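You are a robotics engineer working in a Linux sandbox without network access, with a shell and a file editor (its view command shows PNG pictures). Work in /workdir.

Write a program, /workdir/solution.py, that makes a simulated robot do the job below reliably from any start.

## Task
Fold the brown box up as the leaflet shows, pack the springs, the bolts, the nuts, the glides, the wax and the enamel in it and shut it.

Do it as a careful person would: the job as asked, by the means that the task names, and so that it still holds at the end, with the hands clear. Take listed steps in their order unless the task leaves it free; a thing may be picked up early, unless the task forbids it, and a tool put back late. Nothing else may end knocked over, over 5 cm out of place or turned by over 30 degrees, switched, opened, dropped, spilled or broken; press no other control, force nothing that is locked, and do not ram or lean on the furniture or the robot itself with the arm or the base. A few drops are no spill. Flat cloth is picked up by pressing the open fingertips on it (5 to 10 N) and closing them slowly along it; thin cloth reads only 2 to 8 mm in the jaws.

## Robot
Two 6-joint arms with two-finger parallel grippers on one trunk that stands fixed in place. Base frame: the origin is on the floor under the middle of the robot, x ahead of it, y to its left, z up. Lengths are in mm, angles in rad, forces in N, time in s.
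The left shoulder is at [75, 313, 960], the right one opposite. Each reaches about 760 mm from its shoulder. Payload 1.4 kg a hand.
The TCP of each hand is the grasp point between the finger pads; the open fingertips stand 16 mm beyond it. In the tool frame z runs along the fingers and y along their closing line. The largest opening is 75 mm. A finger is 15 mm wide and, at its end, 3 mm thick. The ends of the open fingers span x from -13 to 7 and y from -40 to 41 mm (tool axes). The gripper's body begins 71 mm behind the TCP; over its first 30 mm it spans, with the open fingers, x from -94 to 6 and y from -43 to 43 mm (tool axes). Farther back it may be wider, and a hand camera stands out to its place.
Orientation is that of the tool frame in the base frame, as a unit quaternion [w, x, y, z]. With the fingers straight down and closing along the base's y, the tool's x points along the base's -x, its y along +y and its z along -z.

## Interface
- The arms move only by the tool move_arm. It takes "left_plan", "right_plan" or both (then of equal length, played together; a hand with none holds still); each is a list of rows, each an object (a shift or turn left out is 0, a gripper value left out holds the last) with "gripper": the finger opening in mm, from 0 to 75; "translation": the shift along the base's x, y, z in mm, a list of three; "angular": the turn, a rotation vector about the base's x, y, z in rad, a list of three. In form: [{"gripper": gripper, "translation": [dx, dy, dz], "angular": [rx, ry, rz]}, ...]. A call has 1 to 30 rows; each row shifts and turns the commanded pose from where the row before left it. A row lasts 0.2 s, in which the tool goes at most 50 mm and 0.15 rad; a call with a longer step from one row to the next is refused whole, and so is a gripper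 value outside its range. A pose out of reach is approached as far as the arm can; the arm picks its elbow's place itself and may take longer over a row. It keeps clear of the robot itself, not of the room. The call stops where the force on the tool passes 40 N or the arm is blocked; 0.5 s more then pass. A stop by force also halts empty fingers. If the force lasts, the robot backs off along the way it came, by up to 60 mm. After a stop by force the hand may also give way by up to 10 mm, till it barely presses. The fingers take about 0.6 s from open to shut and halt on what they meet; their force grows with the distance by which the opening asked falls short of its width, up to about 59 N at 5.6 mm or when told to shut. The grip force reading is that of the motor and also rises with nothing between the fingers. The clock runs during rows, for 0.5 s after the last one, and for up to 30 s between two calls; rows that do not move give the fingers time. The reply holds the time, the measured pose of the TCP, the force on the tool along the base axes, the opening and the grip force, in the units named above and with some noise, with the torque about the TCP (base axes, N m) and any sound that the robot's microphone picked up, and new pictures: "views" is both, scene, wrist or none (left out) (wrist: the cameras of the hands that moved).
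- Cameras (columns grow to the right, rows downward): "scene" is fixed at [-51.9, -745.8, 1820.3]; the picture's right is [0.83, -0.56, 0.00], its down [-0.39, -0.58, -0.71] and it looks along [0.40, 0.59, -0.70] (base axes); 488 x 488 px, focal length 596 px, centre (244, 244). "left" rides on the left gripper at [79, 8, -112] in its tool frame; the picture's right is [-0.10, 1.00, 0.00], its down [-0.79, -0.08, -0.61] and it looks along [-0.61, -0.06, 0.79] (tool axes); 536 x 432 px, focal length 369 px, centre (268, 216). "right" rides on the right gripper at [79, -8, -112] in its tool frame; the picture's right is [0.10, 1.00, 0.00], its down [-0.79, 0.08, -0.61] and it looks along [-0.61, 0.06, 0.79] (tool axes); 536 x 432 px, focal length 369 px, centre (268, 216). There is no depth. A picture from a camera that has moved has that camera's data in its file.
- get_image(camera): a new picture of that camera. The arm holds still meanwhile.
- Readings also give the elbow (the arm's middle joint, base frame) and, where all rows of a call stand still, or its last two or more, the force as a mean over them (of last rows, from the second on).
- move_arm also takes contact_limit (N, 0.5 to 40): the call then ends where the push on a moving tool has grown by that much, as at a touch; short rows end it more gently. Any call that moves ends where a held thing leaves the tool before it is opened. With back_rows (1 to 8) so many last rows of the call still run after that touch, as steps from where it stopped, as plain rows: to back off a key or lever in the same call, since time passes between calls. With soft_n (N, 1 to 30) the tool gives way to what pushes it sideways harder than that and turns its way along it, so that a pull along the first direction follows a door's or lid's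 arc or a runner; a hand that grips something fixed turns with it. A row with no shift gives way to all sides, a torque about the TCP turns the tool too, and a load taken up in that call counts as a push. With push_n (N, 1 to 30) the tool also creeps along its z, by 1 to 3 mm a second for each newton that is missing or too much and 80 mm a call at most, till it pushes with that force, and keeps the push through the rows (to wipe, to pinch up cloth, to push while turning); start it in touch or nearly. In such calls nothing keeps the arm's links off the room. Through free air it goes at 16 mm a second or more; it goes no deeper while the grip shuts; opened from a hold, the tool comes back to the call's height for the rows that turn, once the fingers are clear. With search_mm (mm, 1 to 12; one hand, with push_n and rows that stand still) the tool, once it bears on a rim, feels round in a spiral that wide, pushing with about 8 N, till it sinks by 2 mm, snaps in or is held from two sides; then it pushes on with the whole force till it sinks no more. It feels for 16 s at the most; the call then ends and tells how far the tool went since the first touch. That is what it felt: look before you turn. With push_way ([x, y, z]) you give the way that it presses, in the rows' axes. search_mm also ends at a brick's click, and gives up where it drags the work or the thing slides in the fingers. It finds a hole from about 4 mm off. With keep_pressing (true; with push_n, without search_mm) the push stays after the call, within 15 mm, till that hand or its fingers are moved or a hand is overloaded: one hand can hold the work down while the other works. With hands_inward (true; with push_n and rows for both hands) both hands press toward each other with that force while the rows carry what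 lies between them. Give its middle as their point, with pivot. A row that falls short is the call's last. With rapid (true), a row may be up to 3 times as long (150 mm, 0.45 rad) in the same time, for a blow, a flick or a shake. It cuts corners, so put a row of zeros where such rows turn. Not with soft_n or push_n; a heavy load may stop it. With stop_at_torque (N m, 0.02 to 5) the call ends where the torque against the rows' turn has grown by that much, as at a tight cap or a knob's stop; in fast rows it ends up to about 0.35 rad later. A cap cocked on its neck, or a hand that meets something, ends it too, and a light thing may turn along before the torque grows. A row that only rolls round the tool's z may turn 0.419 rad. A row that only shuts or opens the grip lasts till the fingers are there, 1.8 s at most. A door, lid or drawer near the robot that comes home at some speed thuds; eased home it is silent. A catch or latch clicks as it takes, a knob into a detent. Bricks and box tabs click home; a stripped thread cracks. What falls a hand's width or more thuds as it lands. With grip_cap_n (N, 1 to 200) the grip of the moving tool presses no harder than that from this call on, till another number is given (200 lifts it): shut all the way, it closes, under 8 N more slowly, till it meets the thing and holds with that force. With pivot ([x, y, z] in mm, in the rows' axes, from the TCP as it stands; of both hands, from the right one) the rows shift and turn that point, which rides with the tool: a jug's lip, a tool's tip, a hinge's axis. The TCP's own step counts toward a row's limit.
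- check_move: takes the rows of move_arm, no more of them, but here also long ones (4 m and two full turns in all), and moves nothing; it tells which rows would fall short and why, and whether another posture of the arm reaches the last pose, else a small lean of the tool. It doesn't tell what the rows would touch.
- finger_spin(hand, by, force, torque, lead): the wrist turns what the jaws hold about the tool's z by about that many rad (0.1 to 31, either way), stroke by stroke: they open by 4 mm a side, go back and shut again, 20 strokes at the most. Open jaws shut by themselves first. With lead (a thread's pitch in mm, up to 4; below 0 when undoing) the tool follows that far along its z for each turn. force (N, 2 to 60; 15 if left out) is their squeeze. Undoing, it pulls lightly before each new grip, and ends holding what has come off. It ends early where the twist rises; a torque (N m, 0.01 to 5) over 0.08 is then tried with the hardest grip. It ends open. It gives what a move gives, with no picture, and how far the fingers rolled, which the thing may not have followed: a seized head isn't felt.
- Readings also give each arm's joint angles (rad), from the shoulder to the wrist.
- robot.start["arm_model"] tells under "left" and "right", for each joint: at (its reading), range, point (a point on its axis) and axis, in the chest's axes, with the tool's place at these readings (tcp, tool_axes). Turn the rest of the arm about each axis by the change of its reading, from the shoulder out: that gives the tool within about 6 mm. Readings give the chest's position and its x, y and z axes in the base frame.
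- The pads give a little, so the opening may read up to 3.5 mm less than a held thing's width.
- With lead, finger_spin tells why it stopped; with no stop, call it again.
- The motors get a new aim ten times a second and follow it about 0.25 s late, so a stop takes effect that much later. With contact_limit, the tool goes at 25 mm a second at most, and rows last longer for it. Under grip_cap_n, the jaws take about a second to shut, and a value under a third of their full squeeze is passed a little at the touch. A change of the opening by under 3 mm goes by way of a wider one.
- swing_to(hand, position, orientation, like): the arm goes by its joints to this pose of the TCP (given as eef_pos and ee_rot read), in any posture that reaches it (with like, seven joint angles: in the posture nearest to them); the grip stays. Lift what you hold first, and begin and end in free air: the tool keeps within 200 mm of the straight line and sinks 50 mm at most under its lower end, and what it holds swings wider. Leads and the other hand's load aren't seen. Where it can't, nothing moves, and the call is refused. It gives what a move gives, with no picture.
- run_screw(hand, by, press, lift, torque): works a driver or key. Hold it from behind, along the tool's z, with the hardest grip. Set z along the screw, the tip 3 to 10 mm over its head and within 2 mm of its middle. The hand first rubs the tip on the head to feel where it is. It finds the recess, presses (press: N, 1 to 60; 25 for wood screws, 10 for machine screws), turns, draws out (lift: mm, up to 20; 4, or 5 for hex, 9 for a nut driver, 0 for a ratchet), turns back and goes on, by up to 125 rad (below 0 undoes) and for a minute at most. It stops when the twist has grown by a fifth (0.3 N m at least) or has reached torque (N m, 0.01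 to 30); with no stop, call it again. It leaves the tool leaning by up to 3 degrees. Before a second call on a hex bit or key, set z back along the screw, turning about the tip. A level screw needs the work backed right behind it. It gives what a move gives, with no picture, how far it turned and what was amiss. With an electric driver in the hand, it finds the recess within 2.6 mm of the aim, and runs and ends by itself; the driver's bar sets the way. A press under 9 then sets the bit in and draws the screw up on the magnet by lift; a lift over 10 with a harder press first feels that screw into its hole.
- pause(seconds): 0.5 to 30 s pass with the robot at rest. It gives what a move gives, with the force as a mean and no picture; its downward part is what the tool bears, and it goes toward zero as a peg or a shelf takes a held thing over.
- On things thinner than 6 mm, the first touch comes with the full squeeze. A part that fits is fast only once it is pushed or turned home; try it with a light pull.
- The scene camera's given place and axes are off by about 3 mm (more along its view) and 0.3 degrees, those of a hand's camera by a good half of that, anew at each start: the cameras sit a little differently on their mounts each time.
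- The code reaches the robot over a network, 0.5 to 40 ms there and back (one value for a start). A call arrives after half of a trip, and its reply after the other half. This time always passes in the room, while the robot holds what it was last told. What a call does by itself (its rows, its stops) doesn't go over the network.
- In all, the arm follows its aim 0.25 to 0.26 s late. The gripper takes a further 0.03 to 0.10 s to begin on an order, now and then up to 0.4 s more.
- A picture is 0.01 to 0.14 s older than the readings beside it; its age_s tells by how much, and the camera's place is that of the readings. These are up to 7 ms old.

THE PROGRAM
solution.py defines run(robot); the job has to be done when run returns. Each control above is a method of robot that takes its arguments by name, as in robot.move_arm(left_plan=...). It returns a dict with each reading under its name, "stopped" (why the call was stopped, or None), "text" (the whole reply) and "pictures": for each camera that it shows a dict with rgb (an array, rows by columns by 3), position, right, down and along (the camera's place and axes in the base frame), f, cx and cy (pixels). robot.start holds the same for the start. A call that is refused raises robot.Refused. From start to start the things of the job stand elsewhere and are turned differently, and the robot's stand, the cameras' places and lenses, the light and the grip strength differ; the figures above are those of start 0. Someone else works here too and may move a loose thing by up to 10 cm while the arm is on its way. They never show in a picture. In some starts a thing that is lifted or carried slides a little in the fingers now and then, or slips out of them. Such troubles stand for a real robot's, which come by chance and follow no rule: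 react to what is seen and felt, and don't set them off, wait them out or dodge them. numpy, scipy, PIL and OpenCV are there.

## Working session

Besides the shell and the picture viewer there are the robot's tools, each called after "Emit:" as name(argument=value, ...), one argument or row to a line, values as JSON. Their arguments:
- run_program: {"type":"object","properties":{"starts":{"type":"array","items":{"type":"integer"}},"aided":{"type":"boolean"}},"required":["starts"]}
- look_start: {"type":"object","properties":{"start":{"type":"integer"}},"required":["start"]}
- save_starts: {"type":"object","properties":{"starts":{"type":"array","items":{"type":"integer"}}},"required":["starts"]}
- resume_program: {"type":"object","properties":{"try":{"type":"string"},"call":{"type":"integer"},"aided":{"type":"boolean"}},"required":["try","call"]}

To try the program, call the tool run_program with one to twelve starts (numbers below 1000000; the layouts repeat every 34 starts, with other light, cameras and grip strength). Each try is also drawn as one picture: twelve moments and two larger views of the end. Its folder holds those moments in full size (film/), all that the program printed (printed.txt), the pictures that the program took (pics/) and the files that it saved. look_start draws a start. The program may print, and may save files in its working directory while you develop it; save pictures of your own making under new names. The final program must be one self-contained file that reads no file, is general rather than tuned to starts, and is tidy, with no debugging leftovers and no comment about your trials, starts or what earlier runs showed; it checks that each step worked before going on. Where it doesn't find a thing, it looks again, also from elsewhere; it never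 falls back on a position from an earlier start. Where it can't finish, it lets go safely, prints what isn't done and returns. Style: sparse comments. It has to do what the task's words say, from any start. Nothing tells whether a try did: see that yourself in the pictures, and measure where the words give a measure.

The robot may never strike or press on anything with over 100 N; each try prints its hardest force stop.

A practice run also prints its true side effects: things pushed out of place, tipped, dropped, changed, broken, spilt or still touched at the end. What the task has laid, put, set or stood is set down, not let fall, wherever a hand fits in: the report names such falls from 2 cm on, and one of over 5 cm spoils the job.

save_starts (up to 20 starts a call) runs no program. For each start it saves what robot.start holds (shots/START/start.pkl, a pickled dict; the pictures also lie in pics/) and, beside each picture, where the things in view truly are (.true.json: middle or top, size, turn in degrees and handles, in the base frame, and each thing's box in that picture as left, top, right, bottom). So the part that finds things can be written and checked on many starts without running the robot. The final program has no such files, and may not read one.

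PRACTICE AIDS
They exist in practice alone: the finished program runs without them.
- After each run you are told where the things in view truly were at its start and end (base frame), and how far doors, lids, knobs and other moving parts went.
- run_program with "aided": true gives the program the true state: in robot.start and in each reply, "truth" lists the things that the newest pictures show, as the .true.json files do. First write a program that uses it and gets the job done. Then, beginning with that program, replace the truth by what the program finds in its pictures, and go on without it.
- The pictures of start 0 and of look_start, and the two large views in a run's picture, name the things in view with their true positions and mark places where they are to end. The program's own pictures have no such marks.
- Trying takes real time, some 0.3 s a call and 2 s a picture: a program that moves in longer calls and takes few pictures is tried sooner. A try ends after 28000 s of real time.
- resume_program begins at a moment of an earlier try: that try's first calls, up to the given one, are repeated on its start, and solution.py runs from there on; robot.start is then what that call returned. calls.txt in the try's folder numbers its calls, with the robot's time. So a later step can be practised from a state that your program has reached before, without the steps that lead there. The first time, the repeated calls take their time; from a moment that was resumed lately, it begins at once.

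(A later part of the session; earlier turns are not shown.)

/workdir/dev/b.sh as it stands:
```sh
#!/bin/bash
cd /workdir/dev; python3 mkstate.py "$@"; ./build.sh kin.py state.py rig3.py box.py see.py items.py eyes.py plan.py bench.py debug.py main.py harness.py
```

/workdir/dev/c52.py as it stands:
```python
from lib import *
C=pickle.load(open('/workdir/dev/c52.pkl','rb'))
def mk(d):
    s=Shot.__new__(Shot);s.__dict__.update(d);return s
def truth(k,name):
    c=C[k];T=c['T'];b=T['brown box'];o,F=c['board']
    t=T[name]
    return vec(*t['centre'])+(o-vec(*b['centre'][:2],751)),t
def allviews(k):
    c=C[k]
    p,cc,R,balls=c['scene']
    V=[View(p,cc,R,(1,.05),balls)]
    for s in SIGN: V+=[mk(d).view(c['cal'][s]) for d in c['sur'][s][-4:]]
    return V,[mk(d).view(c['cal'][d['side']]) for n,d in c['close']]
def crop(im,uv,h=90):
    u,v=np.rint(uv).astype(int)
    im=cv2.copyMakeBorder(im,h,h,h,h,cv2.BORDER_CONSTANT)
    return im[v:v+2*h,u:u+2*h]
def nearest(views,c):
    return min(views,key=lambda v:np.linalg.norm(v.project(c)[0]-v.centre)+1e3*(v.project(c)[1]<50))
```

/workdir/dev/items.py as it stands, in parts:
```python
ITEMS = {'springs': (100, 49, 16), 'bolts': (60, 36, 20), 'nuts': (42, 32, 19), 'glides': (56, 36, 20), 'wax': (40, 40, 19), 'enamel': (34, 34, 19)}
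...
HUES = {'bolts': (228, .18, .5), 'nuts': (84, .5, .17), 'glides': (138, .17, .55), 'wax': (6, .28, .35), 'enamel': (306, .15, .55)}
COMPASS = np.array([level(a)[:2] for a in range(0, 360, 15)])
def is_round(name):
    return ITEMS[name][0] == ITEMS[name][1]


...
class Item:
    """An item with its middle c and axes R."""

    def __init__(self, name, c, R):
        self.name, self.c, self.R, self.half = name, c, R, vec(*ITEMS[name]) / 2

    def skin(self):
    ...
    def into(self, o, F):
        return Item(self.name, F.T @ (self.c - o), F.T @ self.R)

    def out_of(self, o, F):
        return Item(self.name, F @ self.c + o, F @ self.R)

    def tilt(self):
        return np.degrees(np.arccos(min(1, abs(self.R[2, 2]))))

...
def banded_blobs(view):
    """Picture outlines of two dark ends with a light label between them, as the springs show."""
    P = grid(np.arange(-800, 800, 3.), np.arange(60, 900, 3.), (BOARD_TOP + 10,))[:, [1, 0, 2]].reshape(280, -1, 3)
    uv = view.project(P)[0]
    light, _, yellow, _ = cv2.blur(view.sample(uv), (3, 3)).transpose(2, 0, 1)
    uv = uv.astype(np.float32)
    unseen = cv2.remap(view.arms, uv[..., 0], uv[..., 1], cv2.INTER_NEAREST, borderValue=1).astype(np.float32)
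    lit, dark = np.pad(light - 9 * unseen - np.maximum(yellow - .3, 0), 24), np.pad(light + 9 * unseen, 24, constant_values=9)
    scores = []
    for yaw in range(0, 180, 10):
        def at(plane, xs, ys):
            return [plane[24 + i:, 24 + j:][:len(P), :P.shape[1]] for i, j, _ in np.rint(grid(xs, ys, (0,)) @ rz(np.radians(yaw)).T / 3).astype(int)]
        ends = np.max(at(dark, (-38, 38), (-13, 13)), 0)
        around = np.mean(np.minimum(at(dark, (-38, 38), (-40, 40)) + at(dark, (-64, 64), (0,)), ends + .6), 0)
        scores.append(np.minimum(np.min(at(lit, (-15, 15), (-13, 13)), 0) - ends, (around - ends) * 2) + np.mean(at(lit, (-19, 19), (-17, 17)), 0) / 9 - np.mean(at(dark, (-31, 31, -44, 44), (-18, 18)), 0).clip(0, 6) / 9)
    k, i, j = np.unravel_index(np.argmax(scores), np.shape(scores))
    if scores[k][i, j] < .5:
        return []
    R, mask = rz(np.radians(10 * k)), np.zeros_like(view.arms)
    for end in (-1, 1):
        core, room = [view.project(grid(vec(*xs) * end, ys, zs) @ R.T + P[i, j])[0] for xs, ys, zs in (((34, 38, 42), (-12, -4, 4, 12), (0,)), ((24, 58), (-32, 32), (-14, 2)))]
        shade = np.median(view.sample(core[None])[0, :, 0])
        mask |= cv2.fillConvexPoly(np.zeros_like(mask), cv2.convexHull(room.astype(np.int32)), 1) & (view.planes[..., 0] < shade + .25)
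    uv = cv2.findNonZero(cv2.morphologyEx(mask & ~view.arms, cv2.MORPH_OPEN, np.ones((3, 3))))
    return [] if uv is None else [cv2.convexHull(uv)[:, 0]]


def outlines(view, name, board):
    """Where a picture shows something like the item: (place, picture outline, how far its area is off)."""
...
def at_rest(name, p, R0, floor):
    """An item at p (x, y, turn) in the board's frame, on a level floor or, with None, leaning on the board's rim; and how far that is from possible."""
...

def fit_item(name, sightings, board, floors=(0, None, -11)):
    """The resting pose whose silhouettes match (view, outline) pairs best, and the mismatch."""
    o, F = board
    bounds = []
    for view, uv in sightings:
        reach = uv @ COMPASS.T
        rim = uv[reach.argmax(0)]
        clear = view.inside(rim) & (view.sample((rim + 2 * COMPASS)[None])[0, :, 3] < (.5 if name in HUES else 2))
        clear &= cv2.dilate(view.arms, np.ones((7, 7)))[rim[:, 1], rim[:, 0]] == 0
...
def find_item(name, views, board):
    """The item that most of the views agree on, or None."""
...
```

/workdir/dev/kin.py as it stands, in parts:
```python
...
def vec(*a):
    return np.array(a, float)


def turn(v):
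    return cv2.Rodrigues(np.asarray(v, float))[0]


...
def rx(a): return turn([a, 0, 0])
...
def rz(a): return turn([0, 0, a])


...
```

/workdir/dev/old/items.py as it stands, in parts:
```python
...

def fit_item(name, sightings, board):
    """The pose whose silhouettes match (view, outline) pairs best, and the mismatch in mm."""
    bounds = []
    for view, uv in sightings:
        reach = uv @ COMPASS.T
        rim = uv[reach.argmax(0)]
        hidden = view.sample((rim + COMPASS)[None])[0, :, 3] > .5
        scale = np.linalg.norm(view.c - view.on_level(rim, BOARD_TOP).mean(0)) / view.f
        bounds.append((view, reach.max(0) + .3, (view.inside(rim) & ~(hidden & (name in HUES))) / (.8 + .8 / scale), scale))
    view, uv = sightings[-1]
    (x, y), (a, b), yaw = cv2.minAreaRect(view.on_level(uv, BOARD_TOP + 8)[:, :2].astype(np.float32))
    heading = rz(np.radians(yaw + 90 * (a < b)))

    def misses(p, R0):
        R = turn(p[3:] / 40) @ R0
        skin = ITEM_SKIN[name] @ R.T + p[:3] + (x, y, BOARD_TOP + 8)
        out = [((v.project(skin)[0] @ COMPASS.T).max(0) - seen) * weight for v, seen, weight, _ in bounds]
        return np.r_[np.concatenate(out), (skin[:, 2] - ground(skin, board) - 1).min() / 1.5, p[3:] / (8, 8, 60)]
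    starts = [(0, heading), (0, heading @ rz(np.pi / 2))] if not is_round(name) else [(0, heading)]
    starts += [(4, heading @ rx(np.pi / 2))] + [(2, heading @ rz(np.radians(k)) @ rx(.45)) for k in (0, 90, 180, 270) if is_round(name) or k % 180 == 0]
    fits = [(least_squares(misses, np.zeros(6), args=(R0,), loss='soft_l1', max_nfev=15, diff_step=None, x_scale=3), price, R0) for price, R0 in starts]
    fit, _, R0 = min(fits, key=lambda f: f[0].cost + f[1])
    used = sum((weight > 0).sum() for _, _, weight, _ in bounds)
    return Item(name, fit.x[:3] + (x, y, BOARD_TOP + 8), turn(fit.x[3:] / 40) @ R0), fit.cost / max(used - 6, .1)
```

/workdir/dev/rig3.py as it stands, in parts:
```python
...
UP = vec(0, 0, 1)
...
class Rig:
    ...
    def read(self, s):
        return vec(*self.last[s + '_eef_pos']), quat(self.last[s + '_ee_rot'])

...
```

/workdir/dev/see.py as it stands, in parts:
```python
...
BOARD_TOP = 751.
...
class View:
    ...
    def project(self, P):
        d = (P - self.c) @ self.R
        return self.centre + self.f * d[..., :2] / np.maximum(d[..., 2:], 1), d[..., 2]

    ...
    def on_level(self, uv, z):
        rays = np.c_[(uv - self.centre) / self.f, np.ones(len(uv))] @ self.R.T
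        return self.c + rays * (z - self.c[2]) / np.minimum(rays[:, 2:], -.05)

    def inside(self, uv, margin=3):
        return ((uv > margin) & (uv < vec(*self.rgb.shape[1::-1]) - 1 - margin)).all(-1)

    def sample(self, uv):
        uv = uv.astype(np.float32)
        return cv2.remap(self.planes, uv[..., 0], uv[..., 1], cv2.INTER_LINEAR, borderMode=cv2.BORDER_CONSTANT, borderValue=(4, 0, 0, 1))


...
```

View /workdir/pics/m.png

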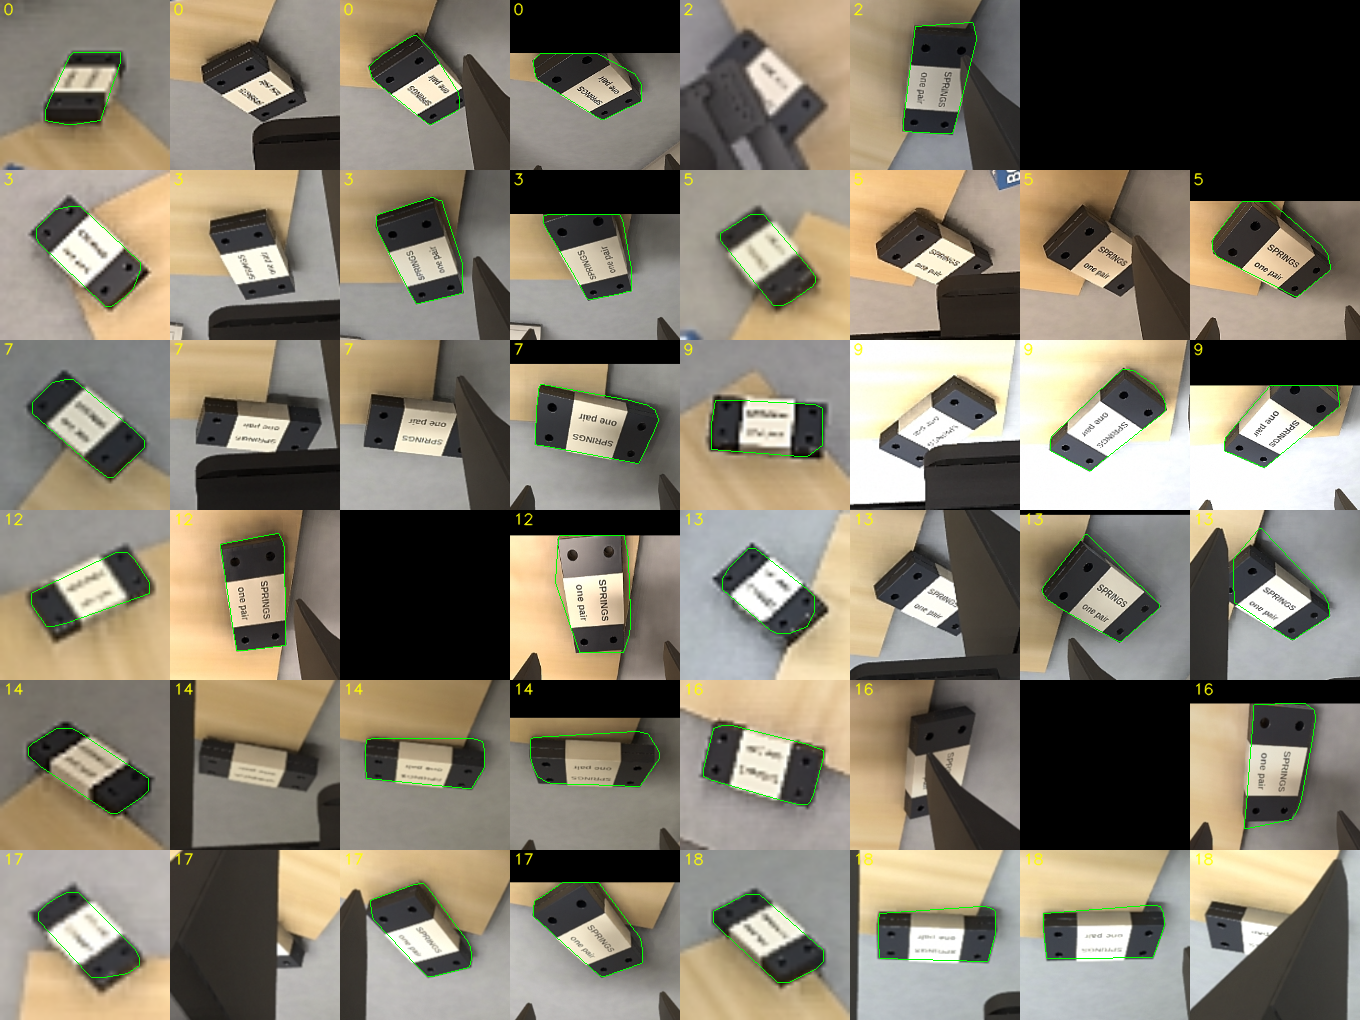

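```bash
cd /workdir/dev; cat > t23.py <<'EOF'
from c52 import *
import io,contextlib
def one(k):
    V,W=allviews(k);board=C[k]['board'];T=C[k]['T'];b=T['brown box']
    O=vec(*b['centre'][:2],751);rows=[]
    for name in ITEMS:
        c,t=truth(k,name)
        near=[w for w in W if w.inside(w.project(c)[0],40) and w.project(c)[1]>50]
        near=[min(near,key=lambda w:np.linalg.norm(w.project(c)[0]-(268,110)))] if near else []
        res=[]
        for views in (V,near,V+near):
            t0=time.time()
            with contextlib.redirect_stdout(io.StringIO()) as f: it=find_item(name,views,board)
            res.append((it,f.getvalue().split('misfit')[-1].strip(),time.time()-t0))
        rows.append((name,c,t,res))
    # common turn about the box
    best=min(np.arange(-1,1,.05),key=lambda a:sum(min(6,np.linalg.norm((r[2][0].c-board[0]-rz(np.radians(a))@(c-board[0]))[:2])) for _,c,_,r in rows if r[2][0]))
    out=''
    for name,c,t,res in rows:
        c=board[0]+rz(np.radians(best))@(c-board[0]);out+=f'{k:2} {name[:4]:4} t{t["tilt"]:2}'
        for it,mis,dt in res:
            if it is None: out+=f' | {"none "+mis:28}';continue
            yaw=(np.degrees(np.arctan2(it.R[1,0],it.R[0,0]))-t['yaw']+90)%180-90
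            e=it.c-c;out+=f' | {e[0]:3.0f}{e[1]:3.0f}{e[2]:3.0f} y{yaw*(not is_round(name)):3.0f} t{it.tilt()-t["tilt"]:3.0f} m{mis}'+('*' if abs(e).max()>4 or abs(it.tilt()-t['tilt'])>8 else ' ')
        out+='\n'
    return out
if __name__=='__main__':
    from multiprocessing import Pool
    cv2.setNumThreads(1)
    print(''.join(Pool(2).map(one,list(C))))
EOF
time OMP_NUM_THREADS=1 OPENBLAS_NUM_THREADS=1 python3 t23.py
```

```text
 0 spri t10 |  -1  0 -0 y  1 t  0 m0.08  |  -4 -0 -0 y -0 t  1 m0.31  |  -1  0 -1 y  1 t  1 m0.15 
 0 bolt t 0 |  -1 -1 -2 y -2 t  1 m0.30  |  -1 -0 -0 y -1 t  1 m0.11  |   0 -0 -3 y -1 t  1 m0.25 
 0 nuts t23 |  -1 -2 -1 y  2 t  3 m0.16  |  -1 -1 -1 y  1 t -1 m0.05  |  -0 -1 -2 y  0 t  2 m0.14 
 0 glid t 0 |   1 -2 -0 y  3 t  0 m0.08  |  -0  1 -0 y  1 t  1 m0.09  |  -1  0 -0 y  1 t  2 m0.13 
 0 wax  t 0 |   0 -2  0 y -0 t  0 m0.10  |   1 -1  0 y -0 t  0 m0.08  |   1 -1  1 y -0 t  0 m0.09 
 0 enam t85 |  -0 -2  0 y  0 t  5 m0.13  |   9  1 -8 y  0 t-84 m0.15* |   0 -1 -0 y  0 t  5 m0.16 
 2 spri t 0 |  -4 -2 -0 y  1 t  1 m0.21  | none                         |  -4 -2 -0 y  1 t  1 m0.21 
 2 bolt t13 |  -1 -1  0 y -1 t  1 m0.09  |  -1 -3  0 y -3 t  2 m0.09  |  -1 -3  0 y -2 t  2 m0.11 
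 2 nuts t 0 | none                         | none                         | none                        
 2 glid t 0 |  -0  1 -0 y  4 t  1 m0.15  |  -0 -0 -0 y -0 t  1 m0.12  |  -0  0 -0 y  0 t  1 m0.14 
 2 wax  t 0 |   0 -0  0 y -0 t  0 m0.03  |   2 -0  0 y -0 t  0 m0.02  |   1 -0  0 y -0 t  1 m0.08 
 2 enam t 0 |   0 -0  0 y  0 t  0 m0.06  |   1  1  0 y  0 t  0 m0.05  |  -0  0  1 y  0 t  0 m0.12 
 3 spri t 0 |  -0 -1 -0 y -2 t  3 m0.46  |  -1  1  0 y -2 t  2 m0.23  |  -1 -0 -0 y -2 t  2 m0.45 
 3 bolt t11 |   3 -3  1 y -0 t -1 m0.07  |  -0 -7 -5 y 79 t-11 m0.26* |   2 -2  0 y  0 t -1 m0.08 
 3 nuts t20 |  -1  1 -0 y -4 t -2 m0.20  | none 2.03                    |   4  4  1 y  2 t 69 m0.90*
 3 glid t 0 |  -1  0 -1 y  0 t  4 m0.20  |   0  0 -1 y -0 t  1 m0.18  |  -0  0 -1 y -0 t  4 m0.21 
 3 wax  t22 |   1 -2 -0 y  0 t -2 m0.04  |   0 -1 -0 y -0 t -1 m0.05  |   0 -1  0 y -0 t -1 m0.05 
 3 enam t 0 |   1 -0 -1 y -0 t  1 m0.18  |   0 -1  0 y  0 t  0 m0.05  |   1 -1 -1 y  0 t  1 m0.18 
 5 spri t11 |  -2 -5  1 y  1 t  3 m0.31* |   0  0 -0 y -0 t  1 m0.34  |   0  0 -1 y -1 t  2 m0.42 
 5 bolt t12 |   2 -2 -2 y  3 t -0 m0.21  |   0  1 -0 y -1 t  0 m0.06  |   3  2 -7 y  1 t -5 m0.18*
 5 nuts t 0 |   0 -1  0 y -2 t  1 m0.22  |  -0  0  0 y  2 t  0 m0.07  |   1 -0 -1 y  1 t  2 m0.22 
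 5 glid t16 |   2 -1 -1 y -2 t  0 m0.08  |  -0 -1  0 y -4 t  1 m0.06  |   2 -1 -1 y -3 t  0 m0.07 
 5 wax  t25 |   1  1  1 y  0 t -1 m0.05  |   2  0  1 y  0 t -2 m0.08  |   2  1  1 y  0 t -1 m0.05 
 5 enam t 0 |   0  0  0 y  0 t  1 m0.16  |   1  1  0 y  0 t  0 m0.08  |   1  1  1 y  0 t  1 m0.17 
 7 spri t 0 |  -3 -4 -0 y -2 t  4 m0.26* |   1  0 -1 y  0 t  1 m0.13  |   1  0 -2 y -1 t  1 m0.29 
 7 bolt t13 |  -1 -1  0 y  1 t  1 m0.13  |   1  1  0 y -1 t -0 m0.07  |   0 -0  0 y  1 t  1 m0.14 
 7 nuts t24 |   1 -1  0 y  2 t  1 m0.10  |   3 -1  1 y  0 t  5 m0.33  |   2 -1  1 y  0 t  5 m0.21 
 7 glid t 0 |  -0  0 -1 y  0 t  3 m0.25  |   1 -1 -1 y -0 t  1 m0.11  |   0 -0 -1 y  0 t  4 m0.25 
 7 wax  t 0 |  -0 -0  0 y -0 t  0 m0.04  |   1 -2  0 y -0 t  0 m0.04  |   1 -2 -0 y -0 t  1 m0.14 
 7 enam t 0 |   1 -0 -0 y -0 t  0 m0.09  |   0 -2  0 y  0 t  0 m0.03  |   1 -1 -1 y -0 t  1 m0.10 
 9 spri t 0 |  -1 -1 -1 y  1 t  1 m0.25  |  -2 -0 -0 y  3 t  2 m0.14  |  -0 -0 -2 y  2 t  1 m0.25 
 9 bolt t 0 |  -1 -1 -2 y  0 t  1 m0.28  |  -3 -1 -0 y  1 t  1 m0.08  |  -1 -1 -3 y  0 t  1 m0.17 
 9 nuts t 0 |  -1 -1 -2 y  2 t  1 m0.23  |  -1 -0 -0 y -1 t  2 m0.14  |  -0 -1 -3 y -0 t  1 m0.17 
 9 glid t 0 |  -1 -2 -0 y  0 t  0 m0.19  |  -2 -1 -0 y -0 t  0 m0.09  |  -1 -2 -1 y -0 t  0 m0.17 
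 9 wax  t 0 |  -0 -0  0 y  0 t  1 m0.07  |   1  1  1 y  0 t  0 m0.05  |   1  0 -1 y  0 t  1 m0.15 
 9 enam t25 |  -2  0  0 y -0 t -3 m0.06  |   0  1  1 y -0 t -1 m0.03  |  -0  1  1 y -0 t -1 m0.07 
12 spri t 0 |   1  1 -1 y -0 t  4 m0.33  | none 1.25                    |   1  1 -0 y  0 t  4 m0.46 
12 bolt t20 |  -0 -3 -0 y  2 t  1 m0.18  |   2  1 -1 y -1 t -1 m0.06  |   1 -2 -1 y  3 t  1 m0.19 
12 nuts t30 |  -0 -4 -1 y  4 t -6 m0.22* |  -1 -1 -1 y -1 t-10 m0.10* |   0 -4 -1 y  4 t -7 m0.19 
12 glid t 0 |   0 -1 -1 y -1 t  2 m0.17  |   2  0 -1 y -1 t  2 m0.14  |   2 -0 -2 y -1 t  4 m0.25 
12 wax  t22 |  -1 -0 -0 y -0 t -1 m0.07  |  -1 -0  0 y -0 t -1 m0.07  |  -1 -0  0 y -0 t -1 m0.06 
12 enam t28 |   0 -0 -0 y  0 t -3 m0.05  |   2 -1 -0 y  0 t -3 m0.04  |   1 -1 -1 y  0 t -3 m0.13 
13 spri t 7 |  -1 -3  1 y -4 t  3 m0.47  |  -9 -2  0 y -7 t  3 m0.44* |  -2 -3  0 y -3 t  1 m0.94 
13 bolt t13 |   2 -0  0 y  2 t  0 m0.08  |   0  1  0 y -2 t -1 m0.16  |   1 -0  0 y  1 t  0 m0.10 
13 nuts t 0 |   0 -2  0 y  0 t  0 m0.12  |  -0 -1  0 y -2 t  0 m0.11  |   0 -1  0 y -2 t  1 m0.11 
13 glid t 0 |  -0 -0 -1 y -4 t  5 m0.16  |  -1 -1 -0 y -2 t  1 m0.11  |  -0 -0 -2 y -2 t  3 m0.15 
13 wax  t 0 |  -1 -0  1 y -0 t  0 m0.13  |   1 -1  1 y -0 t  0 m0.04  |   0 -0  1 y -0 t  1 m0.15 
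13 enam t25 |   0  1  1 y -0 t -2 m0.04  |  -1  2 -5 y  0 t-25 m0.73* |  -0  1  1 y -0 t -2 m0.05 
14 spri t16 |  -3 -2 -1 y  1 t -1 m0.19  |  -6 -2  0 y -0 t  1 m0.28* |  -4 -2 -2 y -0 t -2 m0.24 
14 bolt t18 |  -1 -0  0 y-11 t -8 m0.05  |   2 -2 -5 y -1 t-18 m0.10* |  -1 -2  0 y -4 t -7 m0.07 
14 nuts t 0 |   1  0 -2 y  1 t  1 m0.11  |  -0 -1  0 y  0 t  1 m0.11  |   1 -0 -2 y  1 t  1 m0.10 
14 glid t 0 |  -1  1  0 y  0 t  1 m0.09  |   0  1 -0 y -0 t  0 m0.04  |  -0  1  0 y  0 t  1 m0.08 
14 wax  t 0 |   0 -0 -0 y -0 t  1 m0.08  |   1  0  0 y  0 t  0 m0.04  |   1  0 -0 y  0 t  0 m0.09 
14 enam t 0 |  -2 -0  1 y  0 t  0 m0.10  |  -1  1  0 y  0 t  0 m0.02  |  -2  1  1 y  0 t  1 m0.12 
16 spri t15 |  -0 -4  1 y  2 t  1 m0.30  |   4 -1  2 y -1 t  8 m1.06  |   2 -2  3 y -1 t 10 m0.60*
16 bolt t 0 |   0  2 -0 y -1 t  1 m0.20  |   1 -0 -1 y -0 t  1 m0.34  |   0  1 -1 y -1 t  3 m0.32 
16 nuts t 0 |  -1 -1  0 y  0 t  2 m0.28  |  -1 -1  0 y  0 t  1 m0.09  |  -1 -1  0 y  1 t  2 m0.23 
16 glid t 0 |   0  0 -1 y  1 t  2 m0.22  |  -0  1 -1 y  1 t  2 m0.14  |   1  0 -2 y  0 t  2 m0.19 
16 wax  t 0 |   0  0  1 y  0 t  0 m0.04  |   2 -0  1 y -0 t  0 m0.05  |   1  0  1 y -0 t  0 m0.07 
16 enam t37 |  -1  1 -0 y -0 t -8 m0.03  |  -0  0 -0 y  0 t -6 m0.04  |  -1  0 -0 y  0 t -6 m0.03 
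17 spri t10 |  -2 -2  0 y -1 t  3 m0.43  |  -2 -0  0 y -1 t  1 m0.25  |  -1 -0 -0 y -1 t  2 m0.38 
17 bolt t11 |  -2  0  0 y  5 t -1 m0.22  |   1  0 -5 y -0 t-11 m0.08* |   0 -1  0 y -1 t  0 m0.27 
17 nuts t15 |   1  0 -4 y  0 t -1 m0.19  |  -0 -1 -0 y  0 t  0 m0.10  |   2  0 -4 y  1 t -1 m0.15 
17 glid t 0 |  -5 -1 -0 y -4 t  1 m0.43* |   0 -1 -1 y  1 t  1 m0.34  |   0 -1 -1 y  0 t  0 m0.44 
17 wax  t 0 |  -0  0 -1 y  0 t  1 m0.07  |  -0  0  0 y -0 t  0 m0.06  |  -0  0 -1 y  0 t  0 m0.07 
17 enam t 0 |  -0 -0  1 y  0 t  0 m0.04  |   0  1  1 y -0 t  0 m0.04  |  -1  1  2 y -0 t  1 m0.07 
18 spri t 0 |   1  0 -3 y  0 t  2 m0.23  | none                         |   1  0 -3 y  0 t  2 m0.23 
18 bolt t 0 |   0  1 -1 y -1 t  1 m0.15  |  -1 -1 -0 y -1 t  0 m0.04  |  -0 -1 -0 y -1 t  1 m0.14 
18 nuts t 0 |   1 -5  0 y -1 t  0 m0.12* |  -0  1  0 y -1 t  1 m0.13  |   2  2 -3 y -1 t  1 m0.19 
18 glid t37 |  -2  1  1 y  0 t -1 m0.14  |   1 -0 -1 y -1 t -2 m0.06  |  -2  0  1 y -1 t -2 m0.13 
18 wax  t 0 |   0 -0  0 y -0 t  0 m0.06  |   2  1  0 y  0 t  0 m0.05  |   1  0  0 y  0 t  0 m0.10 
18 enam t 0 |  -0 -0  0 y -0 t  0 m0.02  |   3 -1  0 y  0 t  0 m0.03  |   1 -1  1 y  0 t  0 m0.26 

real	1m11.188s
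user	2m8.111s
sys	0m2.652s
```

```bash
cd /workdir/dev; python3 - <<'EOF'
s=open('items.py').read()
a=s.index('def fit_item')
s=s[:a]+'''def fit_item(name, sightings, board):
    """The resting pose whose silhouettes match (view, outline) pairs best, and the mismatch. The last pair counts most for the place."""
    o, F = board
    bounds = []
    for view, uv in sightings:
        reach = uv @ COMPASS.T
        rim = uv[reach.argmax(0)]
        clear = view.inside(rim) & (view.sample((rim + 2 * COMPASS)[None])[0, :, 3] < (.5 if name in HUES else 2))
        clear &= cv2.dilate(view.arms, np.ones((7, 7)))[rim[:, 1], rim[:, 0]] == 0
        scale = np.linalg.norm(view.c - view.on_level(rim, BOARD_TOP).mean(0)) / view.f
        weight = clear / (.7 + .6 / scale)
        pan = COMPASS * weight[:, None] * (.5 if view is sightings[-1][0] else 2) / scale
        bounds.append((view, reach.max(0) + (.3 if name in HUES else .8), weight, np.linalg.inv(np.linalg.cholesky(np.eye(len(pan)) + pan @ pan.T))))
    (x, y), (a, b), yaw = cv2.minAreaRect(((view.on_level(uv, BOARD_TOP + 8) - o) @ F)[:, :2].astype(np.float32))

    def pose(p, R0, floor):
        c, R, wrong = at_rest(name, p[:3] + (x, y, 0), R0, floor)
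        return Item(name, c + UP * p[3], turn((*p[4:] / 40, 0)) @ R, sightings).out_of(o, F), wrong

    def misses(p, R0, floor):
        item, wrong = pose(p, R0, floor)
        skin, k = item.skin(), abs(item.R[2]).argmax()
        upper = (skin - item.c) @ item.R[:, k] * item.R[2, k] > -1
        out = [p[2:] / (200, 1, 1.5, 1.5), [wrong / 1.5]]
        for view, seen, weight, whiten in bounds:
            reach = view.project(skin)[0] @ COMPASS.T - seen
            # a shaded flank may be missing from the outline
            least = np.clip(0, reach[upper].max(0), reach.max(0))
            out.append(whiten @ ((least + 1.5 * np.tanh((reach.max(0) - least) / 3)) * weight))
        return np.concatenate(out)
    headings = [rz(np.radians(yaw + 90 * (a < b) + k)) for k in (0, 60, 120)]
    starts = [(0, R0) for R0 in headings[:1 if is_round(name) else 3]] + [(2 if is_round(name) else 6, R0 @ rx(np.pi / 2)) for R0 in headings[:3 if is_round(name) else 1]]
    fits = [(least_squares(misses, np.zeros(6), args=(R0, floor), loss='soft_l1', max_nfev=12, x_scale=3, ftol=1e-2), price, R0, floor)
            for price, R0 in starts for floor in (0, None, -11) if at_rest(name, vec(x, y, 0), R0, floor)[2] < 20 and not (price and floor is None)]
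    fit, _, R0, floor = min(fits, key=lambda f: f[0].cost + f[1])
    return pose(fit.x, R0, floor)[0], fit.cost / max(sum((b[2] > 0).sum() for b in bounds) - 6, .1)


def find_item(name, views, board, known=None):
    """The item that most of the views agree on, or None. What was seen of it before helps, unless it has been moved."""
    seen = [(place, view, uv, off) for view in views for place, uv, off in outlines(view, name, board)]
    groups = [{id(view): (off, view, uv) for p, view, uv, off in sorted(seen, key=lambda a: -a[3]) if np.linalg.norm(p - place) < 25} for place, *_ in seen]
    tried = []
    for group in sorted(groups, key=lambda g: -sum(1 - off for off, _, _ in g.values())):
        sightings = [(view, uv) for _, view, uv in sorted(group.values(), key=lambda a: a[0])[3::-1]]
        if len(tried) < 4 and not any(uv is other for other in tried for _, uv in sightings):
            view, uv = sightings[-1]
            there = known and np.linalg.norm((view.on_level(uv, known.c[2]).mean(0) - known.c)) < 15
            for earlier, most in [(known.sightings[-3:], .6)] * bool(there) if there else [], [([], 1)]:
                pass
'''
s=s[:s.index("            for earlier, most in")]+'''            for earlier in (known.sightings[-3:], []) if there else ([],):
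                item, misfit = fit_item(name, earlier + sightings, board)
                print('   fit', name, len(earlier), len(group), item.c, f'tilt {item.tilt():.0f} misfit {misfit:.2f}')  #D
                if misfit < .8:
                    return item
            tried.append(uv)
'''
s=s.replace('''    def __init__(self, name, c, R):
        self.name, self.c, self.R, self.half = name, c, R, vec(*ITEMS[name]) / 2
''','''    def __init__(self, name, c, R, sightings=()):
        self.name, self.c, self.R, self.half, self.sightings = name, c, R, vec(*ITEMS[name]) / 2, list(sightings)
''').replace("F.T @ (self.c - o), F.T @ self.R)","F.T @ (self.c - o), F.T @ self.R, self.sightings)").replace("F @ self.c + o, F @ self.R)","F @ self.c + o, F @ self.R, self.sightings)")
open('items.py','w').write(s)
s=open('t23.py').read()
s=s.replace("for views in (V,near,V+near):","for views in (V,near,near):").replace("it=find_item(name,views,board)","it=find_item(name,views,board,res[0][0] if len(res)==2 else None)")
s=s.replace("        out+='\\n'\n    return out","        out+='\\n'\n    return out").replace("print(''.join(Pool(2).map(one,list(C))))","L=''.join(Pool(2).map(one,list(C))).splitlines();print('\\n'.join(l for l in L if '*' in l or 'none' in l or 'spri' in l))")
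open('t23.py','w').write(s)
EOF
time OMP_NUM_THREADS=1 OPENBLAS_NUM_THREADS=1 python3 t23.py
```

```text
 0 spri t10 |  -1  0 -0 y  1 t -0 m0.07  |  -2  0 -0 y -0 t  1 m0.46  |  -1  1 -2 y  1 t  0 m0.15 
 0 enam t85 |   0 -2 -0 y  0 t  5 m0.11  |   9  1 -8 y -0 t-84 m0.21* |  -0 -1 -1 y  0 t  5 m0.09 
 2 spri t 0 |  -4 -2  0 y  0 t  2 m0.30* | none                         | none                        
 2 nuts t 0 | none                         | none                         | none                        
 3 spri t 0 |  -0 -1  0 y -2 t  2 m0.46  |  -2  0  0 y -2 t  1 m0.35  |  -1  0  0 y -2 t  2 m0.42 
 3 bolt t11 |   3 -3  1 y  0 t -1 m0.15  |  -7-18  2 y-86 t  5 m0.25* |   2 -2  0 y  1 t -0 m0.12 
 3 nuts t20 |  -1  1 -0 y -4 t -2 m0.34  | none 2.64                    | none 2.64                   
 5 spri t11 |  -1 -3  1 y  0 t  3 m0.29  |   1  1 -1 y  0 t  1 m0.47  |   0  0 -0 y -0 t  2 m0.36 
 5 bolt t12 |  -0 -2 -1 y  4 t -1 m0.24  |  -0  1 -0 y -1 t  0 m0.11  |   3  1 -7 y  2 t -7 m0.18*
 7 spri t 0 |  -1 -3 -0 y -1 t  3 m0.25  |   1 -0 -1 y  0 t  1 m0.15  |   1 -0 -2 y -0 t  1 m0.21 
 9 spri t 0 |  -1 -1 -1 y  1 t  1 m0.20  |  -1 -0 -0 y  2 t  2 m0.12  |  -1 -0 -0 y  2 t  2 m0.12 
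12 spri t 0 |   1  0 -0 y -0 t  3 m0.27  | none 1.71                    |   1  1  0 y  0 t  4 m0.47 
12 nuts t30 |  -0 -5 -0 y  3 t -6 m0.30* |  -2 -2 -1 y -1 t-10 m0.28* |   0 -4 -1 y  4 t -5 m0.25*
13 spri t 7 |  -2 -4  2 y -3 t  2 m0.53  |  -9 -2  0 y -7 t  4 m0.59* |  -9 -2  0 y -7 t  4 m0.59*
13 glid t 0 |  -1 -1 -2 y -4 t  5 m0.20  |  -2 -1 -1 y -2 t  3 m0.19  |  -0 -1 -4 y -2 t  2 m0.16*
13 enam t25 |   0  1  0 y -0 t -1 m0.05  | none 1.09                    |  -0  1  0 y -0 t -2 m0.05 
14 spri t16 |  -3 -2 -0 y  1 t -1 m0.22  |  -7 -2  0 y -0 t  1 m0.43* |  -5 -2 -1 y  0 t -2 m0.28*
14 bolt t18 |  -1  0  0 y -8 t -8 m0.13  |   2 -2 -5 y -1 t-18 m0.18* |  -1 -3  0 y -4 t -7 m0.11 
16 spri t15 |  -0 -3  1 y  2 t  0 m0.21  | none 1.41                    |   2 -2  5 y -1 t 11 m0.57*
16 glid t 0 |   1  0 -3 y  1 t  3 m0.25  |  -0  1 -1 y  1 t  3 m0.24  |   4  0 -5 y  0 t  2 m0.16*
16 enam t37 |  -1  0 -1 y -0 t -9 m0.08* |  -0  0 -0 y  0 t -6 m0.06  |  -0  0 -0 y  0 t -6 m0.05 
17 spri t10 |  -2 -1  0 y -1 t  2 m0.39  |  -1 -0 -0 y -1 t  1 m0.33  |  -1 -0  0 y -1 t  2 m0.34 
17 bolt t11 |  -2  0  0 y  5 t -1 m0.31  |   1  0 -5 y -0 t-11 m0.11* |   1 -1  0 y  1 t -0 m0.28 
17 nuts t15 |   1  0 -5 y  1 t -1 m0.22* |  -0 -1 -0 y  0 t  1 m0.17  |   1  0 -5 y  1 t -1 m0.18*
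17 glid t 0 |  -5 -0 -0 y-12 t  0 m0.52* |   1 -1 -2 y  1 t  1 m0.45  |   0 -0 -2 y  0 t  0 m0.51 
18 spri t 0 |  -1 -2 -2 y  0 t  2 m0.18  | none                         | none                        
18 nuts t 0 |   2 -5  0 y -1 t  0 m0.23* |  -0  1 -0 y -2 t  1 m0.22  |   1  1 -2 y -1 t  2 m0.24 
real	0m55.384s
user	1m36.900s
sys	0m1.935s
```

```bash
cd /workdir/dev; python3 - <<'EOF'
s=open('items.py').read()
s=s.replace('''            out.append(whiten @ ((least + 1.5 * np.tanh((reach.max(0) - least) / 3)) * weight))
''','''            miss = whiten @ ((least + 1.5 * np.tanh((reach.max(0) - least) / 3)) * weight)
            out.append(np.sign(miss) * np.sqrt(2 * np.log1p(miss ** 2 / 2)))
''').replace("args=(R0, floor), loss='soft_l1', max_nfev=12","args=(R0, floor), max_nfev=12").replace("p[2:] / (200, 1, 1.5, 1.5)","p[2:] / (200, 1, 1.5, 1.5)").replace("shade + .25","shade + .19").replace("misfit < .8","misfit < .7")
open('items.py','w').write(s)
EOF
time OMP_NUM_THREADS=1 OPENBLAS_NUM_THREADS=1 python3 t23.py
```

```text
 0 spri t10 |  -1  0 -0 y  1 t -0 m0.06  |  -2  0 -0 y -0 t  1 m0.35  |  -1  1 -1 y  1 t  0 m0.13 
 0 enam t85 |   0 -2 -0 y  0 t  5 m0.11  |   9  1 -8 y  0 t-84 m0.21* |  -0 -1 -1 y  0 t  5 m0.09 
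 2 spri t 0 |  -4 -2 -0 y  0 t  1 m0.30  | none                         | none                        
 2 nuts t 0 | none                         | none                         | none                        
 3 spri t 0 |  -0 -1 -0 y -2 t  2 m0.39  |  -3  1  0 y -2 t  0 m0.21  |  -0  0 -0 y -2 t  2 m0.35 
 3 bolt t11 |   3 -3  1 y  0 t -1 m0.15  |  -5-11  0 y 82 t  5 m0.13* |   1 -2  0 y  1 t -0 m0.12 
 3 nuts t20 |  -1  1 -0 y -4 t -2 m0.33  | none 2.01                    | none 2.01                   
 5 spri t11 |  -1 -5  1 y -0 t  3 m0.37* |   1  1 -1 y -0 t  1 m0.36  |   0  0 -0 y -1 t  2 m0.36 
 5 bolt t12 |  -0 -2 -0 y  4 t -1 m0.24  |  -0  1 -0 y -1 t  0 m0.11  |   2  2 -7 y  1 t -8 m0.19*
 7 spri t 0 |  -2 -3 -0 y -0 t  2 m0.32  |   1  0 -1 y  0 t  1 m0.14  |   1  0 -1 y -0 t  1 m0.22 
 9 spri t 0 |  -0 -1 -1 y  1 t  1 m0.20  |  -1 -0 -0 y  2 t  2 m0.12  |  -1 -0 -0 y  2 t  2 m0.12 
12 spri t 0 |   1  0 -1 y  0 t  4 m0.40  | none 0.72                    |   2  1 -1 y  0 t  4 m0.38 
12 nuts t30 |  -0 -5 -0 y  3 t -6 m0.29* |  -2 -2 -1 y -0 t-10 m0.28* |   0 -4 -1 y  4 t -6 m0.23*
13 spri t 7 |  -1 -3  1 y -3 t  2 m0.45  |  -9 -2  0 y -8 t  0 m0.62* |  -9 -2  0 y -8 t  0 m0.62*
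13 enam t25 |   1  1  0 y -0 t -1 m0.05  | none 1.09                    |  -0  1  0 y -0 t -1 m0.05 
14 spri t16 |  -2 -2 -0 y  1 t  1 m0.19  | none 0.84                    | none 0.84                   
14 bolt t18 |  -1  0  0 y -7 t -8 m0.13  |   2 -2 -5 y -1 t-18 m0.18* |  -1 -3  0 y -4 t -7 m0.11 
16 spri t15 |  -0 -3  1 y  1 t  1 m0.21  | none 1.20                    |   1 -2  1 y -1 t  3 m0.52 
16 enam t37 |  -1  0 -1 y -0 t -9 m0.08* |  -0  0 -0 y  0 t -6 m0.06  |  -0  0 -0 y  0 t -6 m0.05 
17 spri t10 |  -1 -1  0 y -1 t  2 m0.37  |  -2 -0 -0 y -1 t  1 m0.25  |  -2 -0 -0 y -1 t  2 m0.30 
17 bolt t11 |  -2  0  0 y  5 t -1 m0.26  |   1  0 -5 y -0 t-11 m0.11* |   1 -1  0 y  1 t -0 m0.24 
17 glid t 0 |  -5 -1 -0 y-11 t  0 m0.50* |   1 -1 -1 y  1 t  1 m0.45  |   0 -1 -1 y  0 t  0 m0.49 
18 spri t 0 |  -1 -2 -1 y  0 t  1 m0.18  | none                         | none                        
18 nuts t 0 |   2 -5  0 y -1 t  0 m0.23* |  -0  1  0 y -1 t  1 m0.22  |   0  1 -0 y -2 t  2 m0.24 
real	0m46.586s
user	1m27.525s
sys	0m1.806s
```

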